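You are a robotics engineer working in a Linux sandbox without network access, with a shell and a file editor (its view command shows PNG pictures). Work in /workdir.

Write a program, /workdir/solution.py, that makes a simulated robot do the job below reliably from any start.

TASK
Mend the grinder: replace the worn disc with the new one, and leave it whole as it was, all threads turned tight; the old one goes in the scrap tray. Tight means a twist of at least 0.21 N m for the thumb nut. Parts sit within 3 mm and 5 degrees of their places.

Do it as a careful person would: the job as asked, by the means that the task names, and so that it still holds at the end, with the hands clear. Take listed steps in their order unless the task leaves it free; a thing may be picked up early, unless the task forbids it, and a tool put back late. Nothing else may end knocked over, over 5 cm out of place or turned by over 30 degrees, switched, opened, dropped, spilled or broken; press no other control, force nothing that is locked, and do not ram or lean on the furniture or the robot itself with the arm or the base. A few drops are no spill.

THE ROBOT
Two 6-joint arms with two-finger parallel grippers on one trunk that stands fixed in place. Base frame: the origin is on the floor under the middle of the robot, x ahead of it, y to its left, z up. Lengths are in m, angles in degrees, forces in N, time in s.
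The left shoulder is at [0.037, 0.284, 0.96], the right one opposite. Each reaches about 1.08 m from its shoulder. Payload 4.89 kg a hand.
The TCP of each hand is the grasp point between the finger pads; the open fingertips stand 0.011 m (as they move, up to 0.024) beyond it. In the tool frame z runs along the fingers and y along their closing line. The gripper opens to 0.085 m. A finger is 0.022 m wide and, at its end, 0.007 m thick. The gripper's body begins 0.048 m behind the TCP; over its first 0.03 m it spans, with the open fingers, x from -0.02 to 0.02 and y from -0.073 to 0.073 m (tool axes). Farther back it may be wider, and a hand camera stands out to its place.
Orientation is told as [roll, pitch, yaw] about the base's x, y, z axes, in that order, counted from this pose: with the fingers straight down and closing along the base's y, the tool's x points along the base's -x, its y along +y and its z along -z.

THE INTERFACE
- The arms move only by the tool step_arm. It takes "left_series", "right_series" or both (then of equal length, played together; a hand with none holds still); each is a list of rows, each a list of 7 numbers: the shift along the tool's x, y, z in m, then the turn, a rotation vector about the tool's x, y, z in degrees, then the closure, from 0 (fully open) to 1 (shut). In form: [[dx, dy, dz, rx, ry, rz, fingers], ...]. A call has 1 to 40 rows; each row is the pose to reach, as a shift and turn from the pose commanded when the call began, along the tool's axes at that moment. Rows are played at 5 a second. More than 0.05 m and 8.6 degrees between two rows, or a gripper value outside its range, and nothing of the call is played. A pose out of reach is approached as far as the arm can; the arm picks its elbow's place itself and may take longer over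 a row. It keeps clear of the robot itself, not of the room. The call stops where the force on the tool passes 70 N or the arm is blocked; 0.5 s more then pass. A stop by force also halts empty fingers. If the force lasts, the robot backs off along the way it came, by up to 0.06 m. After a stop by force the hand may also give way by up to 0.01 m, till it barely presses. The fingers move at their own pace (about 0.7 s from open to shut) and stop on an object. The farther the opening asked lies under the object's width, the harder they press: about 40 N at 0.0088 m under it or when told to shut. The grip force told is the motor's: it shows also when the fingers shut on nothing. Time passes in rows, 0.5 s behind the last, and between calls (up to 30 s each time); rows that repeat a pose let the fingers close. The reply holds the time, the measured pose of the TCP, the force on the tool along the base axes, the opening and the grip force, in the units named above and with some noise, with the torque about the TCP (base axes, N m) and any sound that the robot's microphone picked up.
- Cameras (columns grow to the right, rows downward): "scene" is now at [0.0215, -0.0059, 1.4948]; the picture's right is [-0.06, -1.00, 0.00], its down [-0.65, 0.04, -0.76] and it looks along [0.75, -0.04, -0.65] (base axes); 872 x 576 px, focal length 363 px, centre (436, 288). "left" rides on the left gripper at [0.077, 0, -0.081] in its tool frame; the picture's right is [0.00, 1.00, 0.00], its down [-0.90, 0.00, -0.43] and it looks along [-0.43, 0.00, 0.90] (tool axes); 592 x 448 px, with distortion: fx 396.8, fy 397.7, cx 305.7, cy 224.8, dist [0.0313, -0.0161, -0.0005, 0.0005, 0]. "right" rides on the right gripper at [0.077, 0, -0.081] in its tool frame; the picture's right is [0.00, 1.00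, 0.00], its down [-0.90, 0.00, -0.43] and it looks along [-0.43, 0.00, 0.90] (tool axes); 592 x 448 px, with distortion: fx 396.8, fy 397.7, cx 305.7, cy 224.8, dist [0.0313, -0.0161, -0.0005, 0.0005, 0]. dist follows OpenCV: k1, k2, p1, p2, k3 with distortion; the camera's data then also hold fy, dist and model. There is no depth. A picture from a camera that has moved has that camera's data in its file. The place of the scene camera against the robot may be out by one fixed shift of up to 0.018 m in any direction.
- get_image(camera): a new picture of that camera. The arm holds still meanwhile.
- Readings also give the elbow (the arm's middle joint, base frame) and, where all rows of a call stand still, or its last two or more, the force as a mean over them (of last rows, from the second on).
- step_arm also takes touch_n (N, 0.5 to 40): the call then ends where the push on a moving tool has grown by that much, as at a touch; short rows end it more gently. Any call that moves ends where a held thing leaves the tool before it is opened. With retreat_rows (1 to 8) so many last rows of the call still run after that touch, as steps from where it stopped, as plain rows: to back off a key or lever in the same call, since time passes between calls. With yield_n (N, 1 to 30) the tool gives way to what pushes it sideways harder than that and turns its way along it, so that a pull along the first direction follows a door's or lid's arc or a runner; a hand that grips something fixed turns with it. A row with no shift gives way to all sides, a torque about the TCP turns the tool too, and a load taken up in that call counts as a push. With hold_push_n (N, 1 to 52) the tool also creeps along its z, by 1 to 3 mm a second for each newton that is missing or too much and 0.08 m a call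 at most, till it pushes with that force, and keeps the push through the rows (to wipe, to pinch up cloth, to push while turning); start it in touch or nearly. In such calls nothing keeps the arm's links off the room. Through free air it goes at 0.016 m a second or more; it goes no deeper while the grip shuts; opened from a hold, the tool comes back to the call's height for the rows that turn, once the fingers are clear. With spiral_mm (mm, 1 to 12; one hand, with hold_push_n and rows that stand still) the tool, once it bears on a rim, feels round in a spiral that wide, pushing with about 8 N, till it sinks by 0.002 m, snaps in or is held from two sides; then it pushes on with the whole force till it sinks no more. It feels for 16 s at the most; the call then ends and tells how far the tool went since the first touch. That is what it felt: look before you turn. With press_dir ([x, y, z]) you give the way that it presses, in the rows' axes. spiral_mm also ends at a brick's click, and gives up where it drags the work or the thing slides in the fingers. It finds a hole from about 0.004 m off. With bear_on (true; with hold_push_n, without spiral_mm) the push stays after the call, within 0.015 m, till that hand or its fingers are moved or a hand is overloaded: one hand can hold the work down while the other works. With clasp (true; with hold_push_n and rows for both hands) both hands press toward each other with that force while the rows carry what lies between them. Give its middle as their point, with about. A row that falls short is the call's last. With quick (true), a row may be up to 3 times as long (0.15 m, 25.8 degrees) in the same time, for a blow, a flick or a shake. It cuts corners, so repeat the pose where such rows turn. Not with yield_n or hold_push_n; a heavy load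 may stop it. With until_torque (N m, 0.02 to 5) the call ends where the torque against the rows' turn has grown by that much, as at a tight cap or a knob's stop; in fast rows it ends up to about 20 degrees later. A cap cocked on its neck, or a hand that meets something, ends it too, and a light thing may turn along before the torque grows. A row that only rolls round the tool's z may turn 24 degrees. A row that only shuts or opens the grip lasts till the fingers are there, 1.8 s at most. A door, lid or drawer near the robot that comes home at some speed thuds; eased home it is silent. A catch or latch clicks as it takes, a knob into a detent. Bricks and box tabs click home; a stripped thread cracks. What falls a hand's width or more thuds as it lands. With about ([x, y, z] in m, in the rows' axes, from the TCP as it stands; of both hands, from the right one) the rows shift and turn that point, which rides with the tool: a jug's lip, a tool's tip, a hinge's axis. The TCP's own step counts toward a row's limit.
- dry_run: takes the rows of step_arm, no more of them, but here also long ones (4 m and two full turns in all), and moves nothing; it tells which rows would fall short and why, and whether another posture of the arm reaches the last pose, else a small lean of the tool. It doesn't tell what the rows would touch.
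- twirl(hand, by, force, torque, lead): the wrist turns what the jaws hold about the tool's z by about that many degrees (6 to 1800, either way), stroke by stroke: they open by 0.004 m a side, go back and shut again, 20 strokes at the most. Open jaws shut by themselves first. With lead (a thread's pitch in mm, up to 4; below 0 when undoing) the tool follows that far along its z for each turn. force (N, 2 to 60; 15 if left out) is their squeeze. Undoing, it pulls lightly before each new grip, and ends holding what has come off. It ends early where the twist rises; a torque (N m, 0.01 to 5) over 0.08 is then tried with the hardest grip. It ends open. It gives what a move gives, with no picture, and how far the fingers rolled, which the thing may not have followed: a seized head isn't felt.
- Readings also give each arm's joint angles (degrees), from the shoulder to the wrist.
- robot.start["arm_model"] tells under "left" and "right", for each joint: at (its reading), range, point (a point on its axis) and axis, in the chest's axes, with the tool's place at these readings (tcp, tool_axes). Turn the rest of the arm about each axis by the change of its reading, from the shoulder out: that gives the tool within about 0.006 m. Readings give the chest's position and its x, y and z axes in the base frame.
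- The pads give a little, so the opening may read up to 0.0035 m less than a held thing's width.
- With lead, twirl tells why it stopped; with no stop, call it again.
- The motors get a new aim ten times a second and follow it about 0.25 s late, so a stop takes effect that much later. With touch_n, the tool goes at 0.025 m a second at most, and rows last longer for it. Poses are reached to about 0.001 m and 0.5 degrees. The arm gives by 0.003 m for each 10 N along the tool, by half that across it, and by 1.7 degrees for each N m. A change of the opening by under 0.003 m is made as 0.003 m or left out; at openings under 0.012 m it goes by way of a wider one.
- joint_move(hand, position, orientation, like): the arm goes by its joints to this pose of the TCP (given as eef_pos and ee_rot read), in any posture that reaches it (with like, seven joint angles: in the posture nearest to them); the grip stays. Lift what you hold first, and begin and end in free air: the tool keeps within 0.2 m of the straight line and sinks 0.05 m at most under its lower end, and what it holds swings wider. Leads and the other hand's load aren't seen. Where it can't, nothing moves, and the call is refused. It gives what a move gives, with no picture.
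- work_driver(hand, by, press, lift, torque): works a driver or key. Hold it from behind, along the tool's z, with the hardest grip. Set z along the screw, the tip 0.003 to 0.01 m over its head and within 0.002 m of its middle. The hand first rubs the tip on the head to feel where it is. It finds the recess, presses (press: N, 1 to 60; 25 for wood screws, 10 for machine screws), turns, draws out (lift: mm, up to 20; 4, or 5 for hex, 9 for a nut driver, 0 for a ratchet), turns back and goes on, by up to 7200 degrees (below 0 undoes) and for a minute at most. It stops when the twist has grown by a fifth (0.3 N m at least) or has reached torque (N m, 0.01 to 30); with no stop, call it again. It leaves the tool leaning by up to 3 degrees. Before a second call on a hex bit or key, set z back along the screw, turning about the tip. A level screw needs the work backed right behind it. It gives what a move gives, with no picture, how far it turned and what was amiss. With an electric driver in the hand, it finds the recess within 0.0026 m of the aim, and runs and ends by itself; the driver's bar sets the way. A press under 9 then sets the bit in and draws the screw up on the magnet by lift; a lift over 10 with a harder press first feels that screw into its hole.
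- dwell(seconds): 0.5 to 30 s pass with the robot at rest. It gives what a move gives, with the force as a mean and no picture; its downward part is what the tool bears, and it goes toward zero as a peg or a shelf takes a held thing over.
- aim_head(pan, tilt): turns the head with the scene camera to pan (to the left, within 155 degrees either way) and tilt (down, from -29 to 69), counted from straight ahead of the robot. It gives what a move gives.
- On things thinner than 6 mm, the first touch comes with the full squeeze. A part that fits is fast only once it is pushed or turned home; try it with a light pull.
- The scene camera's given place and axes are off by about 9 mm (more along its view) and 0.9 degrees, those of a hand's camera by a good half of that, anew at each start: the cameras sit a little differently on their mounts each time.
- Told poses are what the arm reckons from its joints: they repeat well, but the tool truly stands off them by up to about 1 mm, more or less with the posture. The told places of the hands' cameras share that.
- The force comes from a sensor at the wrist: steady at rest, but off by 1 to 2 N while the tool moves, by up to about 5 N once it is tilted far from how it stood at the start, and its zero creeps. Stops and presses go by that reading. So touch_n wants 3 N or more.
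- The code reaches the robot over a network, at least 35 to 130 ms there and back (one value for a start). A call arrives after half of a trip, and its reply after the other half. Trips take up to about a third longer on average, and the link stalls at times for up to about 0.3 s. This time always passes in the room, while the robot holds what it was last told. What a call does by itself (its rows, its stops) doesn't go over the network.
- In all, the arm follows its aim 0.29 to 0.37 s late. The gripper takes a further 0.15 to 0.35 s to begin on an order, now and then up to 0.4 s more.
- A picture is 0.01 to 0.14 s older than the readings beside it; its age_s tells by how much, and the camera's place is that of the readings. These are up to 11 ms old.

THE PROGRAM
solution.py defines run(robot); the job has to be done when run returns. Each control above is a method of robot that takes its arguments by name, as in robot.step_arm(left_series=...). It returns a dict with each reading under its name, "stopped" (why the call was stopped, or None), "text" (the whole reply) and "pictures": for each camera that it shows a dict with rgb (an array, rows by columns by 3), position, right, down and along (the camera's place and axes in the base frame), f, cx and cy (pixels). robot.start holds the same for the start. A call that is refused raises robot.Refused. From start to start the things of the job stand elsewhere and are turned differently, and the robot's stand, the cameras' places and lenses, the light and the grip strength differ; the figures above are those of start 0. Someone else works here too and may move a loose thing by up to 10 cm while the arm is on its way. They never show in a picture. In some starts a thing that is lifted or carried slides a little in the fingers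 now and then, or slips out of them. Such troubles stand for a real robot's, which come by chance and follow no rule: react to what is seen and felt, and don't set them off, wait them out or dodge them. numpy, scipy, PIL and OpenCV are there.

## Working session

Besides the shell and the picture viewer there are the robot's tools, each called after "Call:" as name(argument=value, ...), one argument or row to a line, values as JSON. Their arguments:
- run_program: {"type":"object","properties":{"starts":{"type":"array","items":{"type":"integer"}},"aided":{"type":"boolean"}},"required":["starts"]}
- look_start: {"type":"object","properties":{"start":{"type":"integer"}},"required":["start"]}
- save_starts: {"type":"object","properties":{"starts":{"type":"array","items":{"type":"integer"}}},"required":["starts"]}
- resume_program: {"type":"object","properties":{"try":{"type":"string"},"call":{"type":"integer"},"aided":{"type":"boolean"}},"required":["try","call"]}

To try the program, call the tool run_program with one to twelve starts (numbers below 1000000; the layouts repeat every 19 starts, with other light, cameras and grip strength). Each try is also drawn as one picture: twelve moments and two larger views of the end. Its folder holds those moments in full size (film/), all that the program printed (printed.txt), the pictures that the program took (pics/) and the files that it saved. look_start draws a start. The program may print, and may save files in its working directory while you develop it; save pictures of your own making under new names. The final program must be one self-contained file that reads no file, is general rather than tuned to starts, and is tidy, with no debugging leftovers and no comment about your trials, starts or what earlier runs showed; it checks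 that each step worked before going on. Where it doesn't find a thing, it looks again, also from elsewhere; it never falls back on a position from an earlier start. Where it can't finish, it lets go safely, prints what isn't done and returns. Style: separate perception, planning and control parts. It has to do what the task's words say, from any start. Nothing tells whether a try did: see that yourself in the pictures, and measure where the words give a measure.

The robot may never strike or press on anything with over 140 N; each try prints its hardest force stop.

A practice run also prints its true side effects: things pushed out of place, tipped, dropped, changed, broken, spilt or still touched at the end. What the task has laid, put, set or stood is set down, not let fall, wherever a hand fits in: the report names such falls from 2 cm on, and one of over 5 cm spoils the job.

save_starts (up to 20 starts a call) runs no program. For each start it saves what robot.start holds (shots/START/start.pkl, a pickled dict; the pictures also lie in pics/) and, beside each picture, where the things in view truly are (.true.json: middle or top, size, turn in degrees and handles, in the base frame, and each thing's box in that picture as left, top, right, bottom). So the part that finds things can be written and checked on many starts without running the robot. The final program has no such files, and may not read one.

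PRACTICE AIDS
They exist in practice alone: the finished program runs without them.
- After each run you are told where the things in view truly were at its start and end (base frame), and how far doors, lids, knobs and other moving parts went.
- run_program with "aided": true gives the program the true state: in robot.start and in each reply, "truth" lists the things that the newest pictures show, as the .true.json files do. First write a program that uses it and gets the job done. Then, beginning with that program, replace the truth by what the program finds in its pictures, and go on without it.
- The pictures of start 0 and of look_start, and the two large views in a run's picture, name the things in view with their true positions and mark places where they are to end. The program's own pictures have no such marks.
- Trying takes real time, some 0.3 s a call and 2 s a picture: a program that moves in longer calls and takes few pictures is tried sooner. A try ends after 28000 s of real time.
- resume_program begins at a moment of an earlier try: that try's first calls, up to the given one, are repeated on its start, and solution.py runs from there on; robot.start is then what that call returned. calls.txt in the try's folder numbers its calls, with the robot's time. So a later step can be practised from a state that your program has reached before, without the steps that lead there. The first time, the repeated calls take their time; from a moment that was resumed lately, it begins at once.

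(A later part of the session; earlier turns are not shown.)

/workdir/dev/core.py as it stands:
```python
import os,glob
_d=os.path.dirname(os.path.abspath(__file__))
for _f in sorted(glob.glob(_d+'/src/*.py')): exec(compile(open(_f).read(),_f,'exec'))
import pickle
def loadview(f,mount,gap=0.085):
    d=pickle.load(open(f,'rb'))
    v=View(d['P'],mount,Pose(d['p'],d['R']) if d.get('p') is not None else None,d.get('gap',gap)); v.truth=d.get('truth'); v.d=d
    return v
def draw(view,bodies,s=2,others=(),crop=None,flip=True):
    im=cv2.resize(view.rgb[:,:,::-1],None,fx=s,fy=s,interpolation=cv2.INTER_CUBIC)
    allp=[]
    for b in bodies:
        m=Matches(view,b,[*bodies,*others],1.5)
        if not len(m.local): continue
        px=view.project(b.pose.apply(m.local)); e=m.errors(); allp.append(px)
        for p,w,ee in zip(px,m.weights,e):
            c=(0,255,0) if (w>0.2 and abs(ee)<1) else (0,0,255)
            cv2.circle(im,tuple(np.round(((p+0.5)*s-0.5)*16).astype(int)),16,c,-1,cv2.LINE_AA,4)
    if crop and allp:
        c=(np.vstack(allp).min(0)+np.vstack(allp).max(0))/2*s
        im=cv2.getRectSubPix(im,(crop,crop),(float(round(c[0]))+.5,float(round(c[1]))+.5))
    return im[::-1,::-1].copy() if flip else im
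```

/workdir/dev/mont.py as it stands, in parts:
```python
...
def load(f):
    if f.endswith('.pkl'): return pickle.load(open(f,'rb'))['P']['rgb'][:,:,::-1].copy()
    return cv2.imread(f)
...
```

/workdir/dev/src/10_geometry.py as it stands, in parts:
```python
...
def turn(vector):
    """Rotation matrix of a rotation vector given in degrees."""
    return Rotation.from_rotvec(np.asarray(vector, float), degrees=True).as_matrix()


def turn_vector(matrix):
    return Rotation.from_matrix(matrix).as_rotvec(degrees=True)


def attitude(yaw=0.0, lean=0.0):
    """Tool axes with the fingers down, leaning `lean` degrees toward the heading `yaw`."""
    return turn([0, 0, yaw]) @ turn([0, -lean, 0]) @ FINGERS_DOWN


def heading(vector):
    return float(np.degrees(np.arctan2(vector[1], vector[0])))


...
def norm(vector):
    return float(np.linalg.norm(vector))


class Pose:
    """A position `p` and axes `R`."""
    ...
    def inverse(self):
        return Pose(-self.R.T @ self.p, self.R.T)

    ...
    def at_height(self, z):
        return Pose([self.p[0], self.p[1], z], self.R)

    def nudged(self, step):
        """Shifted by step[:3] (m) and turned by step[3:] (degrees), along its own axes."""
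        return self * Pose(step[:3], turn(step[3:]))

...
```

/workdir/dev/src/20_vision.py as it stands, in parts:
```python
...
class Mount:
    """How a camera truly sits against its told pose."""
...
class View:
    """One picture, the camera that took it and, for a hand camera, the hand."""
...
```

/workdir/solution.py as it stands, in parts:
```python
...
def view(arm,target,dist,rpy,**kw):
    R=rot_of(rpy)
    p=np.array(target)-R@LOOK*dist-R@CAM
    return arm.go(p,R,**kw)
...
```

View /tmp/a.png

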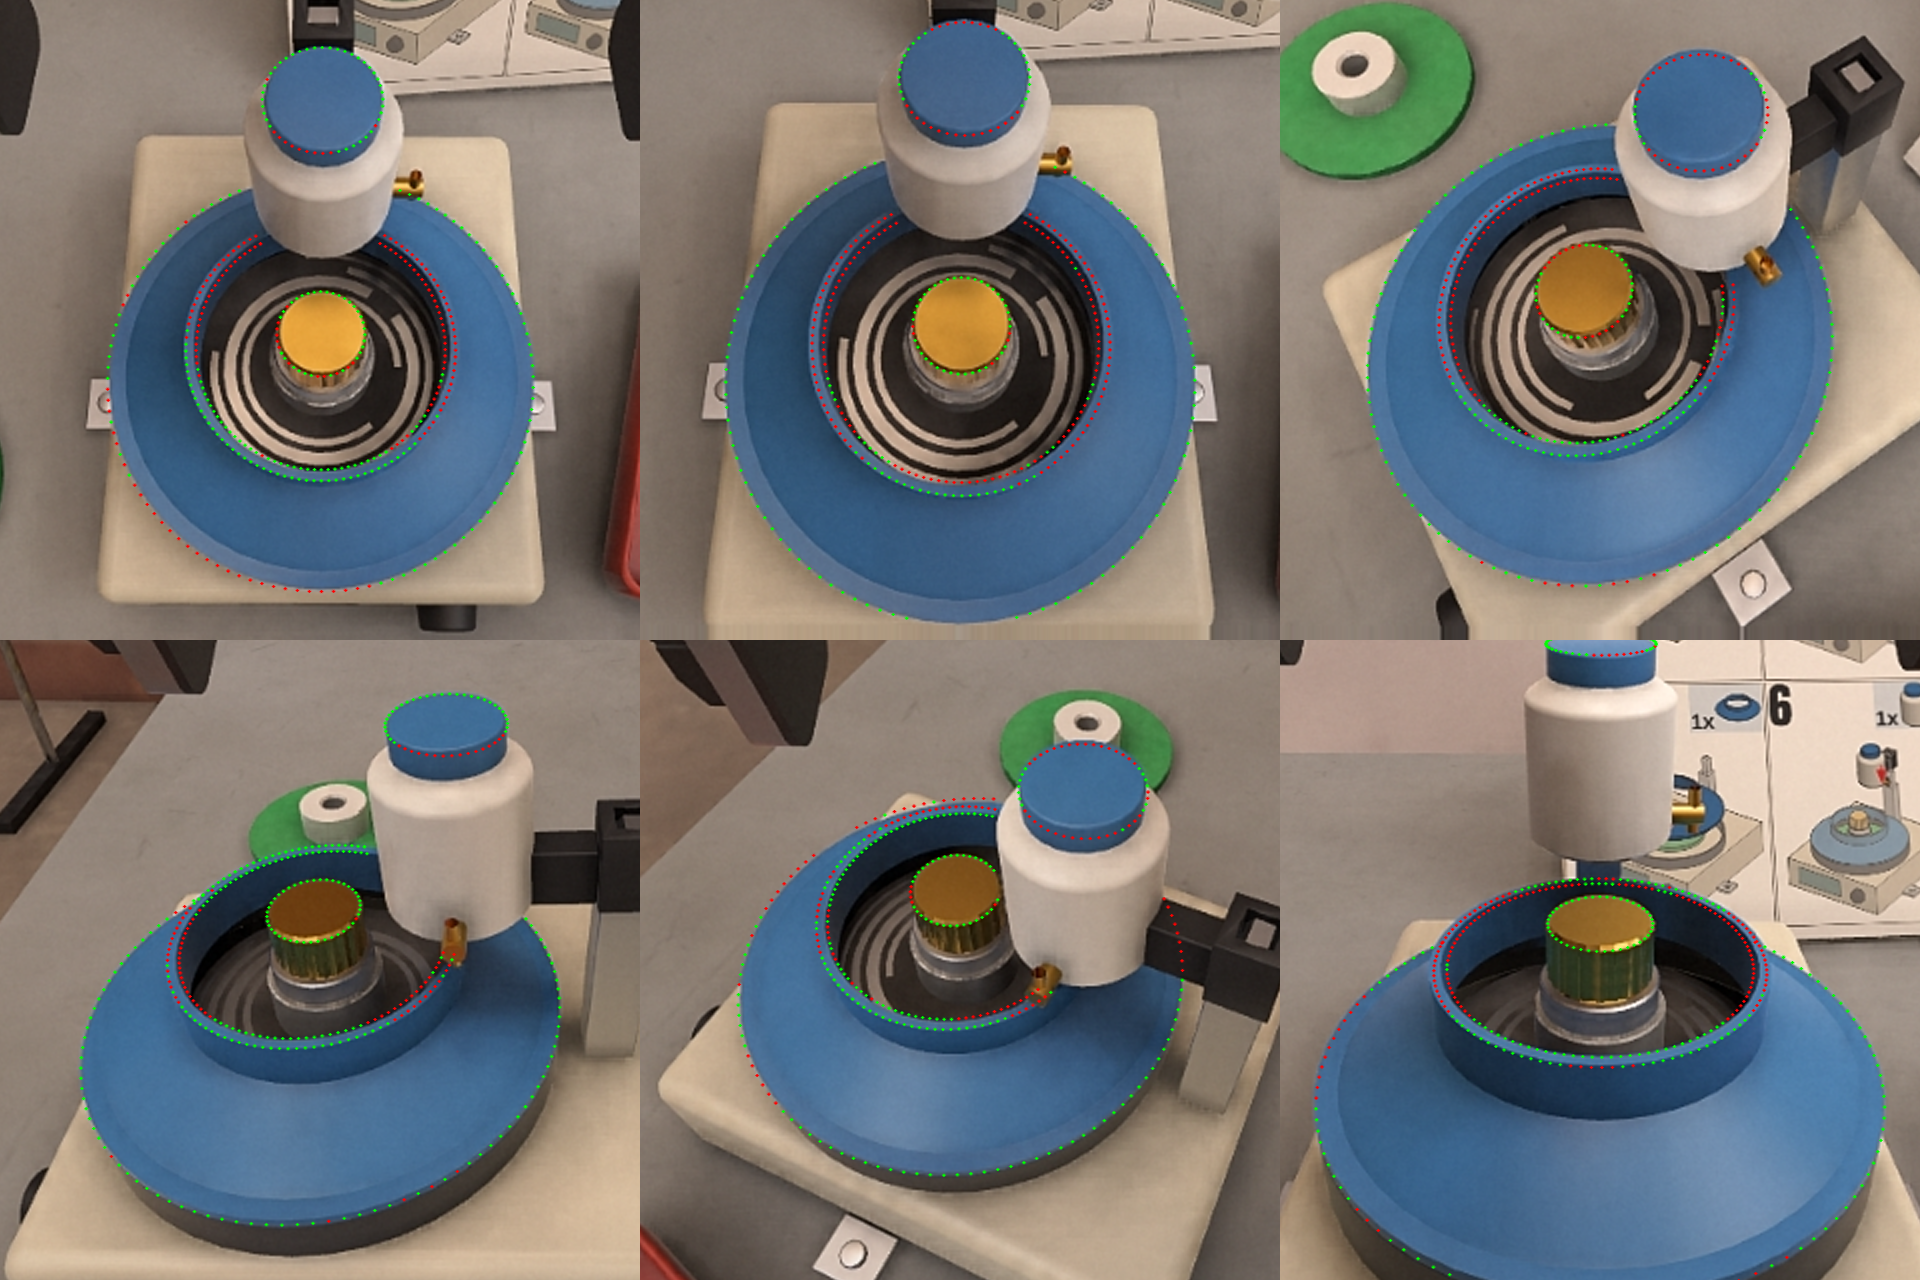

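```bash
cd /workdir; cat > dev/src/50_arm.py <<'EOF'
# ---------------------------------------------------------------------------
# Control: one arm
# ---------------------------------------------------------------------------

class Arm:
    """Moves one hand through absolute poses and keeps its readings."""

    def __init__(self, robot, side):
        self.robot, self.side = robot, side
        self.mount = Mount()
        self.read(robot.start)
        self.aim = self.pose
        self.doubt = np.full(6, 0.5)
        self.closure = 1.0 if self.squeeze > 5 else float(np.clip(1 - self.gap / MAX_GAP, 0, 1))

    def read(self, reply):
        axes = Rotation.from_euler("xyz", reply[self.side + "_ee_rot"], degrees=True).as_matrix()
        self.pose = Pose(reply[self.side + "_eef_pos"], axes @ FINGERS_DOWN)
        self.force = np.array(reply[self.side + "_ft_force"], float)
        self.torque = np.array(reply[self.side + "_ft_torque"], float)
        self.gap = reply[self.side + "_finger_gap"]
        self.squeeze = reply[self.side + "_finger_force"]
        self.wrist = reply[self.side + "_joint angles"][-1]
        self.stopped = reply["stopped"]
        self.reply = reply

    def play(self, steps, **options):
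        """One call; `steps` are shifts and turns from the present aim. True if it ran to its end."""
        rows = [[*map(float, step), self.closure] for step in steps]
        self.read(self.robot.step_arm(**{self.side + "_series": rows}, **options))
        short = "out of reach" in self.reply["text"]
        if not self.stopped and not short:
            self.aim = self.aim.nudged(steps[-1])
            return True
        self.aim = self.reached(steps)
        if short or norm(self.aim.p - self.pose.p) > 0.004:
            self.aim, self.doubt = self.pose, np.full(6, 4.0)
        else:
            self.doubt += [0.1, 0.1, 2.0, 0.1, 0.1, 0.1]
        return False

    def reached(self, steps):
        """The pose on the path of `steps` that is nearest to where the tool stands."""
        path = np.vstack([np.zeros(6), steps])
        where = np.linspace(0, len(steps), 20 * len(steps) + 1)
        fine = np.column_stack([np.interp(where, np.arange(len(path)), axis) for axis in path.T])
        here = self.aim.inverse() * self.pose
        angles = (Rotation.from_rotvec(fine[:, 3:], degrees=True).inv() * Rotation.from_matrix(here.R)).magnitude()
        return self.aim.nudged(fine[(((fine[:, :3] - here.p) ** 2).sum(axis=1) + (0.1 * angles) ** 2).argmin()])

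    def move(self, *goals, pace=0.035, rest=0, **options):
        """Go straight through the goals, `pace` m a row. True if the last one was reached."""
        path, last = [], self.aim
        for goal in goals:
            shift, twist = goal.p - last.p, turn_vector(goal.R @ last.R.T)
            count = int(max(1, np.ceil(norm(shift) / pace), np.ceil(norm(twist) / 8)))
            path += [Pose(last.p + shift * k / count, turn(twist * k / count) @ last.R)
                     for k in range(1, count + 1)]
            last = goal
        path += [last] * rest
        for first in range(0, len(path), 40):
            back = self.aim.inverse()
            local = [back * pose for pose in path[first:first + 40]]
            if not self.play([np.r_[pose.p, turn_vector(pose.R)] for pose in local], **options):
                return False
        return True

    def travel(self, *goals, rest=2):
        """A move through free air, which also trues up the reckoning of the commanded pose."""
        far = norm(goals[-1].p - self.aim.p) > 0.03
        if not self.move(*goals, rest=rest):
            return False
        if far and rest:
            gain = self.doubt / (self.doubt + 1)
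            off = np.r_[self.pose.p - self.aim.p, turn_vector(self.pose.R @ self.aim.R.T)] * gain
            self.aim = Pose(self.aim.p + off[:3], turn(off[3:]) @ self.aim.R)
            self.doubt *= 1 - gain
        return True

    def rest(self, rows=3):
        self.play([np.zeros(6)] * rows)

    def open(self, gap=MAX_GAP):
        self.closure = float(np.clip(1 - gap / MAX_GAP, 0, 1))
        self.rest(1)

    def shut(self):
        self.closure = 1.0
        self.rest(2)

    def look(self):
        reply = self.robot.get_image(camera=self.side)
        self.read(reply)
        return View(reply["pictures"][self.side], self.mount, self.pose, self.gap)


EOF
cat > dev/src/05_const.py <<'EOF'
MAX_GAP = 0.085
CAMERA_PLACE = np.array([0.077, 0.0, -0.081])
CAMERA_SIGHT = np.array([-0.432, 0.0, 0.902])
SHOULDER = {"left": np.array([0.06, 0.42, 0.96]), "right": np.array([0.06, -0.42, 0.96])}


EOF
cat > dev/src/40_plan.py <<'EOF'
# ---------------------------------------------------------------------------
# Planning
# ---------------------------------------------------------------------------

def reach_left(side, tool):
    """How far the arm is from being stretched out with its tool at this pose (m)."""
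    wrist = tool.p - 0.242 * tool.R[:, 2] - SHOULDER[side]
    outward = 1 if side == "left" else -1
    swing = heading(wrist) + outward * np.degrees(np.arcsin(min(1, 0.133 / norm(wrist[:2]))))
    forward, across = turn([0, 0, swing])[:, 0], turn([0, 0, swing])[:, 1]
    link = np.cross(tool.R[:, 2], across)
    end = wrist - 0.1 * link / norm(link)
    return 0.817 - float(np.hypot(end @ forward, end[2]))


def bearing(side, point):
    """Heading from the shoulder to a point."""
    return heading(point - SHOULDER[side])


def viewpoint(point, distance, yaw, lean):
    """The tool pose whose camera looks at `point` from this far."""
    axes = attitude(yaw, lean)
    return Pose(point - axes @ (CAMERA_PLACE + CAMERA_SIGHT * distance), axes)


EOF
cat > dev/dbg.py <<'EOF'
import pickle
np.set_printoptions(precision=2,suppress=True,linewidth=200)
_n=[0]
def save(view,name,reply=None):
    P=dict(rgb=view.rgb,position=view.told.p,right=view.told.R[:,0],down=view.told.R[:,1],along=view.told.R[:,2],f=view.focal[0],fy=view.focal[1],cx=view.centre[0],cy=view.centre[1],dist=view.dist)
    pickle.dump(dict(P=P,p=None if view.tool is None else view.tool.p,R=None if view.tool is None else view.tool.R,gap=view.gap,mount=(view.mount.error.p,view.mount.error.R,view.mount.known),truth=reply.get('truth') if reply else None),open(name+'.pkl','wb'))
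def truth(reply,name):
    for t in reply.get('truth',[]):
        if t['name']==name: return t
def tstr(reply,*names):
    return ' '.join('%s %s y%s t%s'%(n,t['centre'],t['yaw'],t.get('tilt')) for n in names for t in [truth(reply,n)] if t)
def sh(A,tag,*names):
    print(tag,'t',A.reply['time'],'p',np.round(A.pose.p*1e3,1),'err',np.round((A.pose.p-A.aim.p)*1e3,1),np.round(turn_vector(A.pose.R@A.aim.R.T),1),'gap',A.gap,A.squeeze,'F',A.force,'T',A.torque,tstr(A.reply,*names),(A.stopped or '')[:90],[l for l in A.reply['text'].split('\n') if not l.startswith(('left','right','time','chest','head','stopped in'))] or '')
EOF
cat > dev/e6.py <<'EOF'
def run(robot):
    arms={s:Arm(robot,s) for s in ('left','right')}
    G=np.array(truth(robot.start,'thumb nut')['centre'])
    home={s:Pose([0.42,y,1.05],attitude()) for s,y in (('left',0.55),('right',-0.55))}
    for s,A in arms.items(): A.travel(home[s]); sh(A,'home')
    robot.aim_head(pan=0,tilt=45)
    r=robot.get_image(camera='scene'); save(View(r['pictures']['scene'],Mount()),'scene',r)
    for s,A in arms.items():
        k=0
        for yaw,lean,d in [(0,0,0.27),(-45,10,0.26),(-70,30,0.24),(0,38,0.24),(70,30,0.24),(45,10,0.26),(0,15,0.22)]:
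            for extra in (0,5,10,15,20,25):
                vp=viewpoint(G+[0.025,0,0.015],d,yaw,lean+extra)
                if reach_left(s,vp)>0.008: break
            else: continue
            vp=vp.at_height(max(vp.p[2],0.965))
            A.travel(vp,rest=3); sh(A,'%s %s %s reach %.3f J4 %s'%(s,yaw,lean+extra,reach_left(s,vp),A.reply[s+'_joint angles'][3]))
            v=A.look(); save(v,'%s%d'%(s,k),A.reply); k+=1
        A.travel(home[s])
EOF
cat > dev/mk.sh <<'EOF'
#!/bin/bash
cd /workdir; cat dev/src/*.py "$@" > solution.py; python3 -m py_compile solution.py
EOF
chmod +x dev/mk.sh; dev/mk.sh dev/dbg.py dev/e6.py
```

```text
(no output)
```

Call:
run_program(
  starts=[0,2,7,9,10],
  aided=true,
)

```text
start 0: the program crashed; ended at 13 s after 6 calls; force stops 0; side effects: none; picture: runs/007_start0/film.png
truly, at the start (base frame, m): new disc middle [0.762, 0.191, 0.752], turned 129.0 degrees; clamp washer middle [0.8, 0.0, 0.831], turned -90.0 degrees; splash guard middle [0.8, 0.0, 0.822], turned -90.0 degrees; drip feeder middle [0.865, -0.005, 0.89], turned -90.0 degrees; thumb nut middle [0.8, 0.0, 0.844], turned -90.0 degrees; worn disc middle [0.8, 0.0, 0.814], turned -90.0 degrees; lap scrap top [0.774, -0.21, 0.744], turned -105.0 degrees; scrap tray middle [0.774, -0.21, 0.754], turned -105.0 degrees
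truly, at the end (base frame, m): new disc middle [0.762, 0.191, 0.752], turned 129.0 degrees; clamp washer middle [0.8, 0.0, 0.831], turned -90.0 degrees; splash guard middle [0.8, 0.0, 0.822], turned -90.0 degrees; drip feeder middle [0.865, -0.005, 0.89], turned -90.0 degrees; thumb nut middle [0.8, 0.0, 0.844], turned -90.0 degrees; worn disc middle [0.8, 0.0, 0.814], turned -90.0 degrees; lap scrap top [0.774, -0.21, 0.744], turned -105.0 degrees; scrap tray middle [0.774, -0.21, 0.754], turned -105.0 degrees; leaflet middle [1.072, -0.188, 0.873], turned -86.0 degrees
home t 3.3 p [ 420.   550.2 1049.7] err [ 0.   0.1 -0.2] [0. 0. 0.] gap 0.0851 0.0 F [0.2 0.2 0. ] T [-0.02  0.   -0.02]   
home t 6.6 p [ 420.2 -550.2 1050. ] err [ 0.1 -0.1  0. ] [ 0.   0.  -0.1] gap 0.0851 0.1 F [ 0.1  0.3 -0.3] T [-0.03  0.03  0.  ]   
left 0 0 reach 0.029 J4 30.4 t 13.1 p [ 785.9    0.6 1021.6] err [0.4 0.4 0. ] [0. 0. 0.] gap 0.0851 0.0 F [0.3 0.3 0.2] T [-0.05  0.04 -0.01]   
Traceback (most recent call last):
  File "solution.py", line 522, in run
    v=A.look(); save(v,'%s%d'%(s,k),A.reply); k+=1
  File "solution.py", line 489, in look
    self.read(reply)
    ~~~~~~~~~^^^^^^^
  File "solution.py", line 413, in read
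    axes = Rotation.from_euler("xyz", reply[self.side + "_ee_rot"], degrees=True).as_matrix()
                                      ~~~~~^^^^^^^^^^^^^^^^^^^^^^^
KeyError: 'left_ee_rot'

start 2: the program crashed; ended at 12 s after 6 calls; force stops 0; side effects: none; picture: runs/007_start2/film.png
truly, at the start (base frame, m): new disc middle [0.919, 0.297, 0.752], turned 93.0 degrees; clamp washer middle [0.85, 0.1, 0.831], turned -90.0 degrees; splash guard middle [0.85, 0.1, 0.822], turned -90.0 degrees; drip feeder middle [0.915, 0.095, 0.89], turned -90.0 degrees; thumb nut middle [0.85, 0.1, 0.844], turned -90.0 degrees; worn disc middle [0.85, 0.1, 0.814], turned -90.0 degrees; lap scrap top [0.805, -0.114, 0.744], turned -83.0 degrees
truly, at the end (base frame, m): new disc middle [0.919, 0.297, 0.752], turned 93.0 degrees; clamp washer middle [0.85, 0.1, 0.831], turned -90.0 degrees; splash guard middle [0.85, 0.1, 0.822], turned -90.0 degrees; drip feeder middle [0.915, 0.095, 0.89], turned -90.0 degrees; thumb nut middle [0.85, 0.1, 0.844], turned -90.0 degrees; worn disc middle [0.85, 0.1, 0.814], turned -90.0 degrees; lap scrap top [0.805, -0.114, 0.744], turned -83.0 degrees; scrap tray middle [0.805, -0.114, 0.754], turned -83.0 degrees
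home t 2.5 p [ 419.7  549.5 1050.3] err [-0.2 -0.3  0.2] [-0.1  0.   0. ] gap 0.0852 0.1 F [-0.4 -0.3  0.4] T [ 0.01 -0.05  0.  ]   
home t 6.0 p [ 419.7 -550.4 1050.1] err [-0.2 -0.3  0.1] [0. 0. 0.] gap 0.0852 0.0 F [0.5 0.4 0.2] T [-0.07  0.09  0.  ]   
left 0 0 reach 0.028 J4 30.3 t 12.2 p [ 835.7  100.6 1020.9] err [ 0.3  0.4 -0.5] [-0.1  0.   0. ] gap 0.0852 0.0 F [-0.2 -0.1  0.6] T [ 0.01 -0.04  0.01]   
Traceback (most recent call last):
  File "solution.py", line 522, in run
    v=A.look(); save(v,'%s%d'%(s,k),A.reply); k+=1
  File "solution.py", line 489, in look
    self.read(reply)
    ~~~~~~~~~^^^^^^^
  File "solution.py", line 413, in read
    axes = Rotation.from_euler("xyz", reply[self.side + "_ee_rot"], degrees=True).as_matrix()
                                      ~~~~~^^^^^^^^^^^^^^^^^^^^^^^
KeyError: 'left_ee_rot'

start 7: the program crashed; ended at 14 s after 6 calls; force stops 0; side effects: none; picture: runs/007_start7/film.png
truly, at the start (base frame, m): new disc middle [0.807, 0.124, 0.752], turned 173.0 degrees; clamp washer middle [0.8, -0.1, 0.831], turned -90.0 degrees; splash guard middle [0.8, -0.1, 0.822], turned -90.0 degrees; drip feeder middle [0.865, -0.105, 0.89], turned -90.0 degrees; thumb nut middle [0.8, -0.1, 0.844], turned -90.0 degrees; worn disc middle [0.8, -0.1, 0.814], turned -90.0 degrees; lap scrap top [0.843, -0.335, 0.744], turned -76.0 degrees
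truly, at the end (base frame, m): new disc middle [0.807, 0.124, 0.752], turned 173.0 degrees; clamp washer middle [0.8, -0.1, 0.831], turned -90.0 degrees; splash guard middle [0.8, -0.1, 0.822], turned -90.0 degrees; drip feeder middle [0.865, -0.105, 0.89], turned -90.0 degrees; thumb nut middle [0.8, -0.1, 0.844], turned -90.0 degrees; worn disc middle [0.8, -0.1, 0.814], turned -90.0 degrees; lap scrap top [0.843, -0.335, 0.744], turned -76.0 degrees; scrap tray middle [0.843, -0.335, 0.754], turned -76.0 degrees
home t 3.5 p [ 420.1  550.2 1050.6] err [0.1 0.1 0.4] [ 0.1 -0.  -0. ] gap 0.0851 0.0 F [ 0.1 -0.2 -0.3] T [ 0.05  0.02 -0.01]   
home t 6.2 p [ 420.2 -549.6 1049.6] err [ 0.1  0.3 -0.3] [-0.1 -0.   0.1] gap 0.0851 0.1 F [-0.5 -0.1  0.4] T [ 0.01 -0.06  0.02]   
left 0 5 reach 0.009 J4 16.2 t 13.4 p [ 771.  -100.1 1017.7] err [-0.3 -0.1  0.2] [ 0.1  0.1 -0.1] gap 0.0851 0.0 F [0.3 0.3 0.1] T [-0.01  0.05 -0.01]   
Traceback (most recent call last):
  File "solution.py", line 522, in run
    v=A.look(); save(v,'%s%d'%(s,k),A.reply); k+=1
  File "solution.py", line 489, in look
    self.read(reply)
    ~~~~~~~~~^^^^^^^
  File "solution.py", line 413, in read
    axes = Rotation.from_euler("xyz", reply[self.side + "_ee_rot"], degrees=True).as_matrix()
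                                      ~~~~~^^^^^^^^^^^^^^^^^^^^^^^
KeyError: 'left_ee_rot'

start 9: the program crashed; ended at 13 s after 6 calls; force stops 0; side effects: none; picture: runs/007_start9/film.png
truly, at the start (base frame, m): new disc middle [0.787, 0.216, 0.752], turned -92.0 degrees; clamp washer middle [0.8, 0.0, 0.831], turned -90.0 degrees; splash guard middle [0.8, 0.0, 0.822], turned -90.0 degrees; drip feeder middle [0.865, -0.005, 0.89], turned -90.0 degrees; thumb nut middle [0.8, 0.0, 0.844], turned -90.0 degrees; worn disc middle [0.8, 0.0, 0.814], turned -90.0 degrees; lap scrap top [0.787, -0.262, 0.744], turned -110.0 degrees; scrap tray middle [0.787, -0.262, 0.754], turned -110.0 degrees
truly, at the end (base frame, m): new disc middle [0.787, 0.216, 0.752], turned -92.0 degrees; clamp washer middle [0.8, 0.0, 0.831], turned -90.0 degrees; splash guard middle [0.8, 0.0, 0.822], turned -90.0 degrees; drip feeder middle [0.865, -0.005, 0.89], turned -90.0 degrees; thumb nut middle [0.8, 0.0, 0.844], turned -90.0 degrees; worn disc middle [0.8, 0.0, 0.814], turned -90.0 degrees; lap scrap top [0.787, -0.262, 0.744], turned -110.0 degrees; scrap tray middle [0.787, -0.262, 0.754], turned -110.0 degrees
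home t 3.3 p [ 419.8  549.8 1050.1] err [-0.1 -0.1  0.1] [0.1 0.  0.1] gap 0.0851 0.1 F [ 0.4 -0.2  0. ] T [0.01 0.06 0.  ]   
home t 6.1 p [ 419.4 -550.3 1050.3] err [-0.4 -0.2  0.2] [0.1 0.  0. ] gap 0.0851 0.0 F [0.  0.3 0.3] T [-0.03  0.01  0.  ]   
left 0 0 reach 0.029 J4 30.5 t 12.4 p [ 785.1   -0.3 1022.4] err [-0.2 -0.2  0.6] [ 0.1 -0.1  0.1] gap 0.0851 0.0 F [-0.2  0.4 -0.5] T [-0.07  0.    0.03]   
Traceback (most recent call last):
  File "solution.py", line 522, in run
    v=A.look(); save(v,'%s%d'%(s,k),A.reply); k+=1
  File "solution.py", line 489, in look
    self.read(reply)
    ~~~~~~~~~^^^^^^^
  File "solution.py", line 413, in read
    axes = Rotation.from_euler("xyz", reply[self.side + "_ee_rot"], degrees=True).as_matrix()
                                      ~~~~~^^^^^^^^^^^^^^^^^^^^^^^
KeyError: 'left_ee_rot'

start 10: the program crashed; ended at 13 s after 6 calls; force stops 0; side effects: none; picture: runs/007_start10/film.png
truly, at the start (base frame, m): new disc middle [0.829, 0.187, 0.752], turned -32.0 degrees; clamp washer middle [0.8, 0.0, 0.831], turned -90.0 degrees; splash guard middle [0.8, 0.0, 0.822], turned -90.0 degrees; drip feeder middle [0.865, -0.005, 0.89], turned -90.0 degrees; thumb nut middle [0.8, 0.0, 0.844], turned -90.0 degrees; worn disc middle [0.8, 0.0, 0.814], turned -90.0 degrees; lap scrap top [0.773, -0.22, 0.744], turned -77.0 degrees
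truly, at the end (base frame, m): new disc middle [0.829, 0.187, 0.752], turned -32.0 degrees; clamp washer middle [0.8, 0.0, 0.831], turned -90.0 degrees; splash guard middle [0.8, 0.0, 0.822], turned -90.0 degrees; drip feeder middle [0.865, -0.005, 0.89], turned -90.0 degrees; thumb nut middle [0.8, 0.0, 0.844], turned -90.0 degrees; worn disc middle [0.8, 0.0, 0.814], turned -90.0 degrees; lap scrap top [0.773, -0.22, 0.744], turned -77.0 degrees; scrap tray middle [0.773, -0.22, 0.754], turned -77.0 degrees; leaflet middle [1.084, -0.239, 0.873], turned -99.0 degrees
home t 3.5 p [ 419.7  550.  1049.9] err [-0.2  0.  -0.1] [0. 0. 0.] gap 0.0852 0.1 F [-0.7 -0.3 -0.3] T [ 0.03 -0.1   0.02]   
home t 6.6 p [ 419.7 -550.  1050.5] err [-0.2  0.   0.3] [0.1 0.  0. ] gap 0.0852 0.1 F [-0.1  0.4  0.2] T [-0.05  0.    0.  ]   
left 0 0 reach 0.029 J4 30.5 t 12.9 p [ 785.3    0.1 1021.5] err [-0.   0.1 -0. ] [0. 0. 0.] gap 0.0852 0.0 F [-0.5  0.7  0. ] T [-0.09 -0.08 -0.02]   
Traceback (most recent call last):
  File "solution.py", line 522, in run
    v=A.look(); save(v,'%s%d'%(s,k),A.reply); k+=1
  File "solution.py", line 489, in look
    self.read(reply)
    ~~~~~~~~~^^^^^^^
  File "solution.py", line 413, in read
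    axes = Rotation.from_euler("xyz", reply[self.side + "_ee_rot"], degrees=True).as_matrix()
                                      ~~~~~^^^^^^^^^^^^^^^^^^^^^^^
KeyError: 'left_ee_rot'
```

```bash
cd /workdir; cat > /tmp/t.py <<'EOF'
import sys,glob; sys.path.insert(0,'dev')
from core import *
np.set_printoptions(precision=2,suppress=True)
for i in range(6):
    d=pickle.load(open(f'shots/{i}/start.pkl','rb'))
    for s in ('left','right'):
        t=Pose(d[s+'_eef_pos'],Rotation.from_euler('xyz',d[s+'_ee_rot'],degrees=True).as_matrix()@FINGERS_DOWN)
        v=View(d['pictures'][s],Mount()); r=t.inverse()*v.told
        print(i,s,r.p*1e3,turn_vector(r.R))
for f in sorted(glob.glob('runs/00[45]_start0/[bc]*.pkl')+glob.glob('runs/002_start0/v*.pkl')):
    v=loadview(f,Mount()); r=v.tool.inverse()*v.told
    print(f,r.p*1e3,turn_vector(r.R))
EOF
python3 /tmp/t.py
```

```text
0 left [ 77.9  -0.2 -80.7] [-20.   -20.12  88.39]
0 right [ 76.3   -0.23 -81.7 ] [-20.04 -20.1   88.37]
1 left [ 77.4  -0.8 -80.9] [-19.96 -20.03  88.45]
1 right [ 76.72   0.36 -81.57] [-19.94 -20.    88.41]
2 left [ 77.7   -1.04 -81.  ] [-20.02 -19.97  88.39]
2 right [ 76.2   0.2 -81.7] [-19.99 -19.97  88.38]
3 left [ 76.2    0.76 -80.7 ] [-20.   -19.89  88.39]
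3 right [ 77.     0.01 -81.4 ] [-19.97 -19.92  88.32]
4 left [ 77.6  -0.6 -81.3] [-19.95 -19.8   88.3 ]
4 right [ 76.56   0.34 -81.63] [-19.93 -19.82  88.21]
5 left [ 77.7  -0.5 -80.9] [-19.99 -20.06  88.42]
5 right [ 76.82   0.54 -81.57] [-19.96 -20.09  88.37]
runs/002_start0/v0.pkl [ 75.93   0.68 -81.83] [-19.9  -19.94  88.44]
runs/002_start0/v1.pkl [ 76.54  -0.09 -81.91] [-19.97 -20.07  88.43]
runs/002_start0/v2.pkl [ 76.69   0.15 -81.43] [-19.99 -20.17  88.45]
runs/002_start0/v3.pkl [ 76.79  -0.74 -81.17] [-20.   -20.08  88.34]
runs/002_start0/v4.pkl [ 77.41  -0.7  -81.41] [-19.86 -20.05  88.44]
runs/002_start0/v5.pkl [ 77.36  -0.01 -81.4 ] [-19.91 -19.92  88.47]
runs/002_start0/v6.pkl [ 76.38   0.2  -81.07] [-20.02 -20.19  88.39]
runs/002_start0/v7.pkl [ 78.    -0.65 -81.33] [-20.06 -20.11  88.41]
runs/002_start0/v8.pkl [ 78.15  -0.78 -80.33] [-19.99 -20.15  88.27]
runs/002_start0/v9.pkl [ 78.04  -0.02 -80.16] [-19.99 -20.1   88.46]
runs/004_start0/b0.pkl [ 76.4    0.48 -80.5 ] [-20.   -20.06  88.35]
runs/004_start0/b1.pkl [ 76.06   0.17 -81.73] [-19.96 -20.08  88.42]
runs/004_start0/b2.pkl [ 76.26   0.04 -81.63] [-19.97 -20.13  88.4 ]
runs/004_start0/b3.pkl [ 77.75  -1.18 -80.84] [-20.14 -20.    88.54]
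runs/004_start0/b4.pkl [ 76.09   0.51 -81.84] [-19.92 -20.09  88.43]
runs/004_start0/b5.pkl [ 76.6    0.32 -81.5 ] [-20.06 -20.06  88.45]
runs/004_start0/b6.pkl [ 76.14   0.13 -81.37] [-19.99 -20.1   88.46]
runs/004_start0/b7.pkl [ 76.24   0.03 -81.47] [-19.98 -20.12  88.46]
runs/004_start0/b8.pkl [ 76.1    0.38 -81.59] [-19.96 -20.05  88.44]
runs/005_start0/c0.pkl [ 75.9    0.05 -81.5 ] [-20.06 -20.07  88.34]
runs/005_start0/c1.pkl [ 76.36   0.23 -82.23] [-20.04 -20.04  88.41]
runs/005_start0/c10.pkl [ 76.35   0.17 -82.37] [-19.98 -20.08  88.42]
runs/005_start0/c11.pkl [ 76.63   0.03 -81.4 ] [-20.08 -20.02  88.36]
runs/005_start0/c2.pkl [ 78.27  -0.18 -80.75] [-20.07 -20.25  88.56]
runs/005_start0/c3.pkl [ 76.7    0.02 -81.8 ] [-19.99 -20.12  88.38]
runs/005_start0/c4.pkl [ 76.34  -0.25 -81.67] [-20.03 -20.09  88.43]
runs/005_start0/c5.pkl [ 76.2    0.06 -81.9 ] [-19.93 -20.13  88.44]
runs/005_start0/c6.pkl [ 76.5    0.36 -82.3 ] [-20.03 -20.08  88.37]
runs/005_start0/c7.pkl [ 75.86   0.26 -80.53] [-19.91 -20.12  88.4 ]
runs/005_start0/c8.pkl [ 76.39   0.01 -81.53] [-19.95 -20.07  88.46]
runs/005_start0/c9.pkl [ 77.86  -0.96 -81.13] [-20.11 -20.11  88.37]
```

```bash
cd /workdir; python3 - <<'EOF'
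s=open('dev/src/50_arm.py').read()
s=s.replace("""        self.read(reply)
        return View(""","""        self.seen = reply
        return View(""")
open('dev/src/50_arm.py','w').write(s)
EOF
sed -i "s/save(v,'%s%d'%(s,k),A.reply)/save(v,'%s%d'%(s,k),A.seen)/" dev/e6.py; dev/mk.sh dev/dbg.py dev/e6.py
```

```text
(no output)
```

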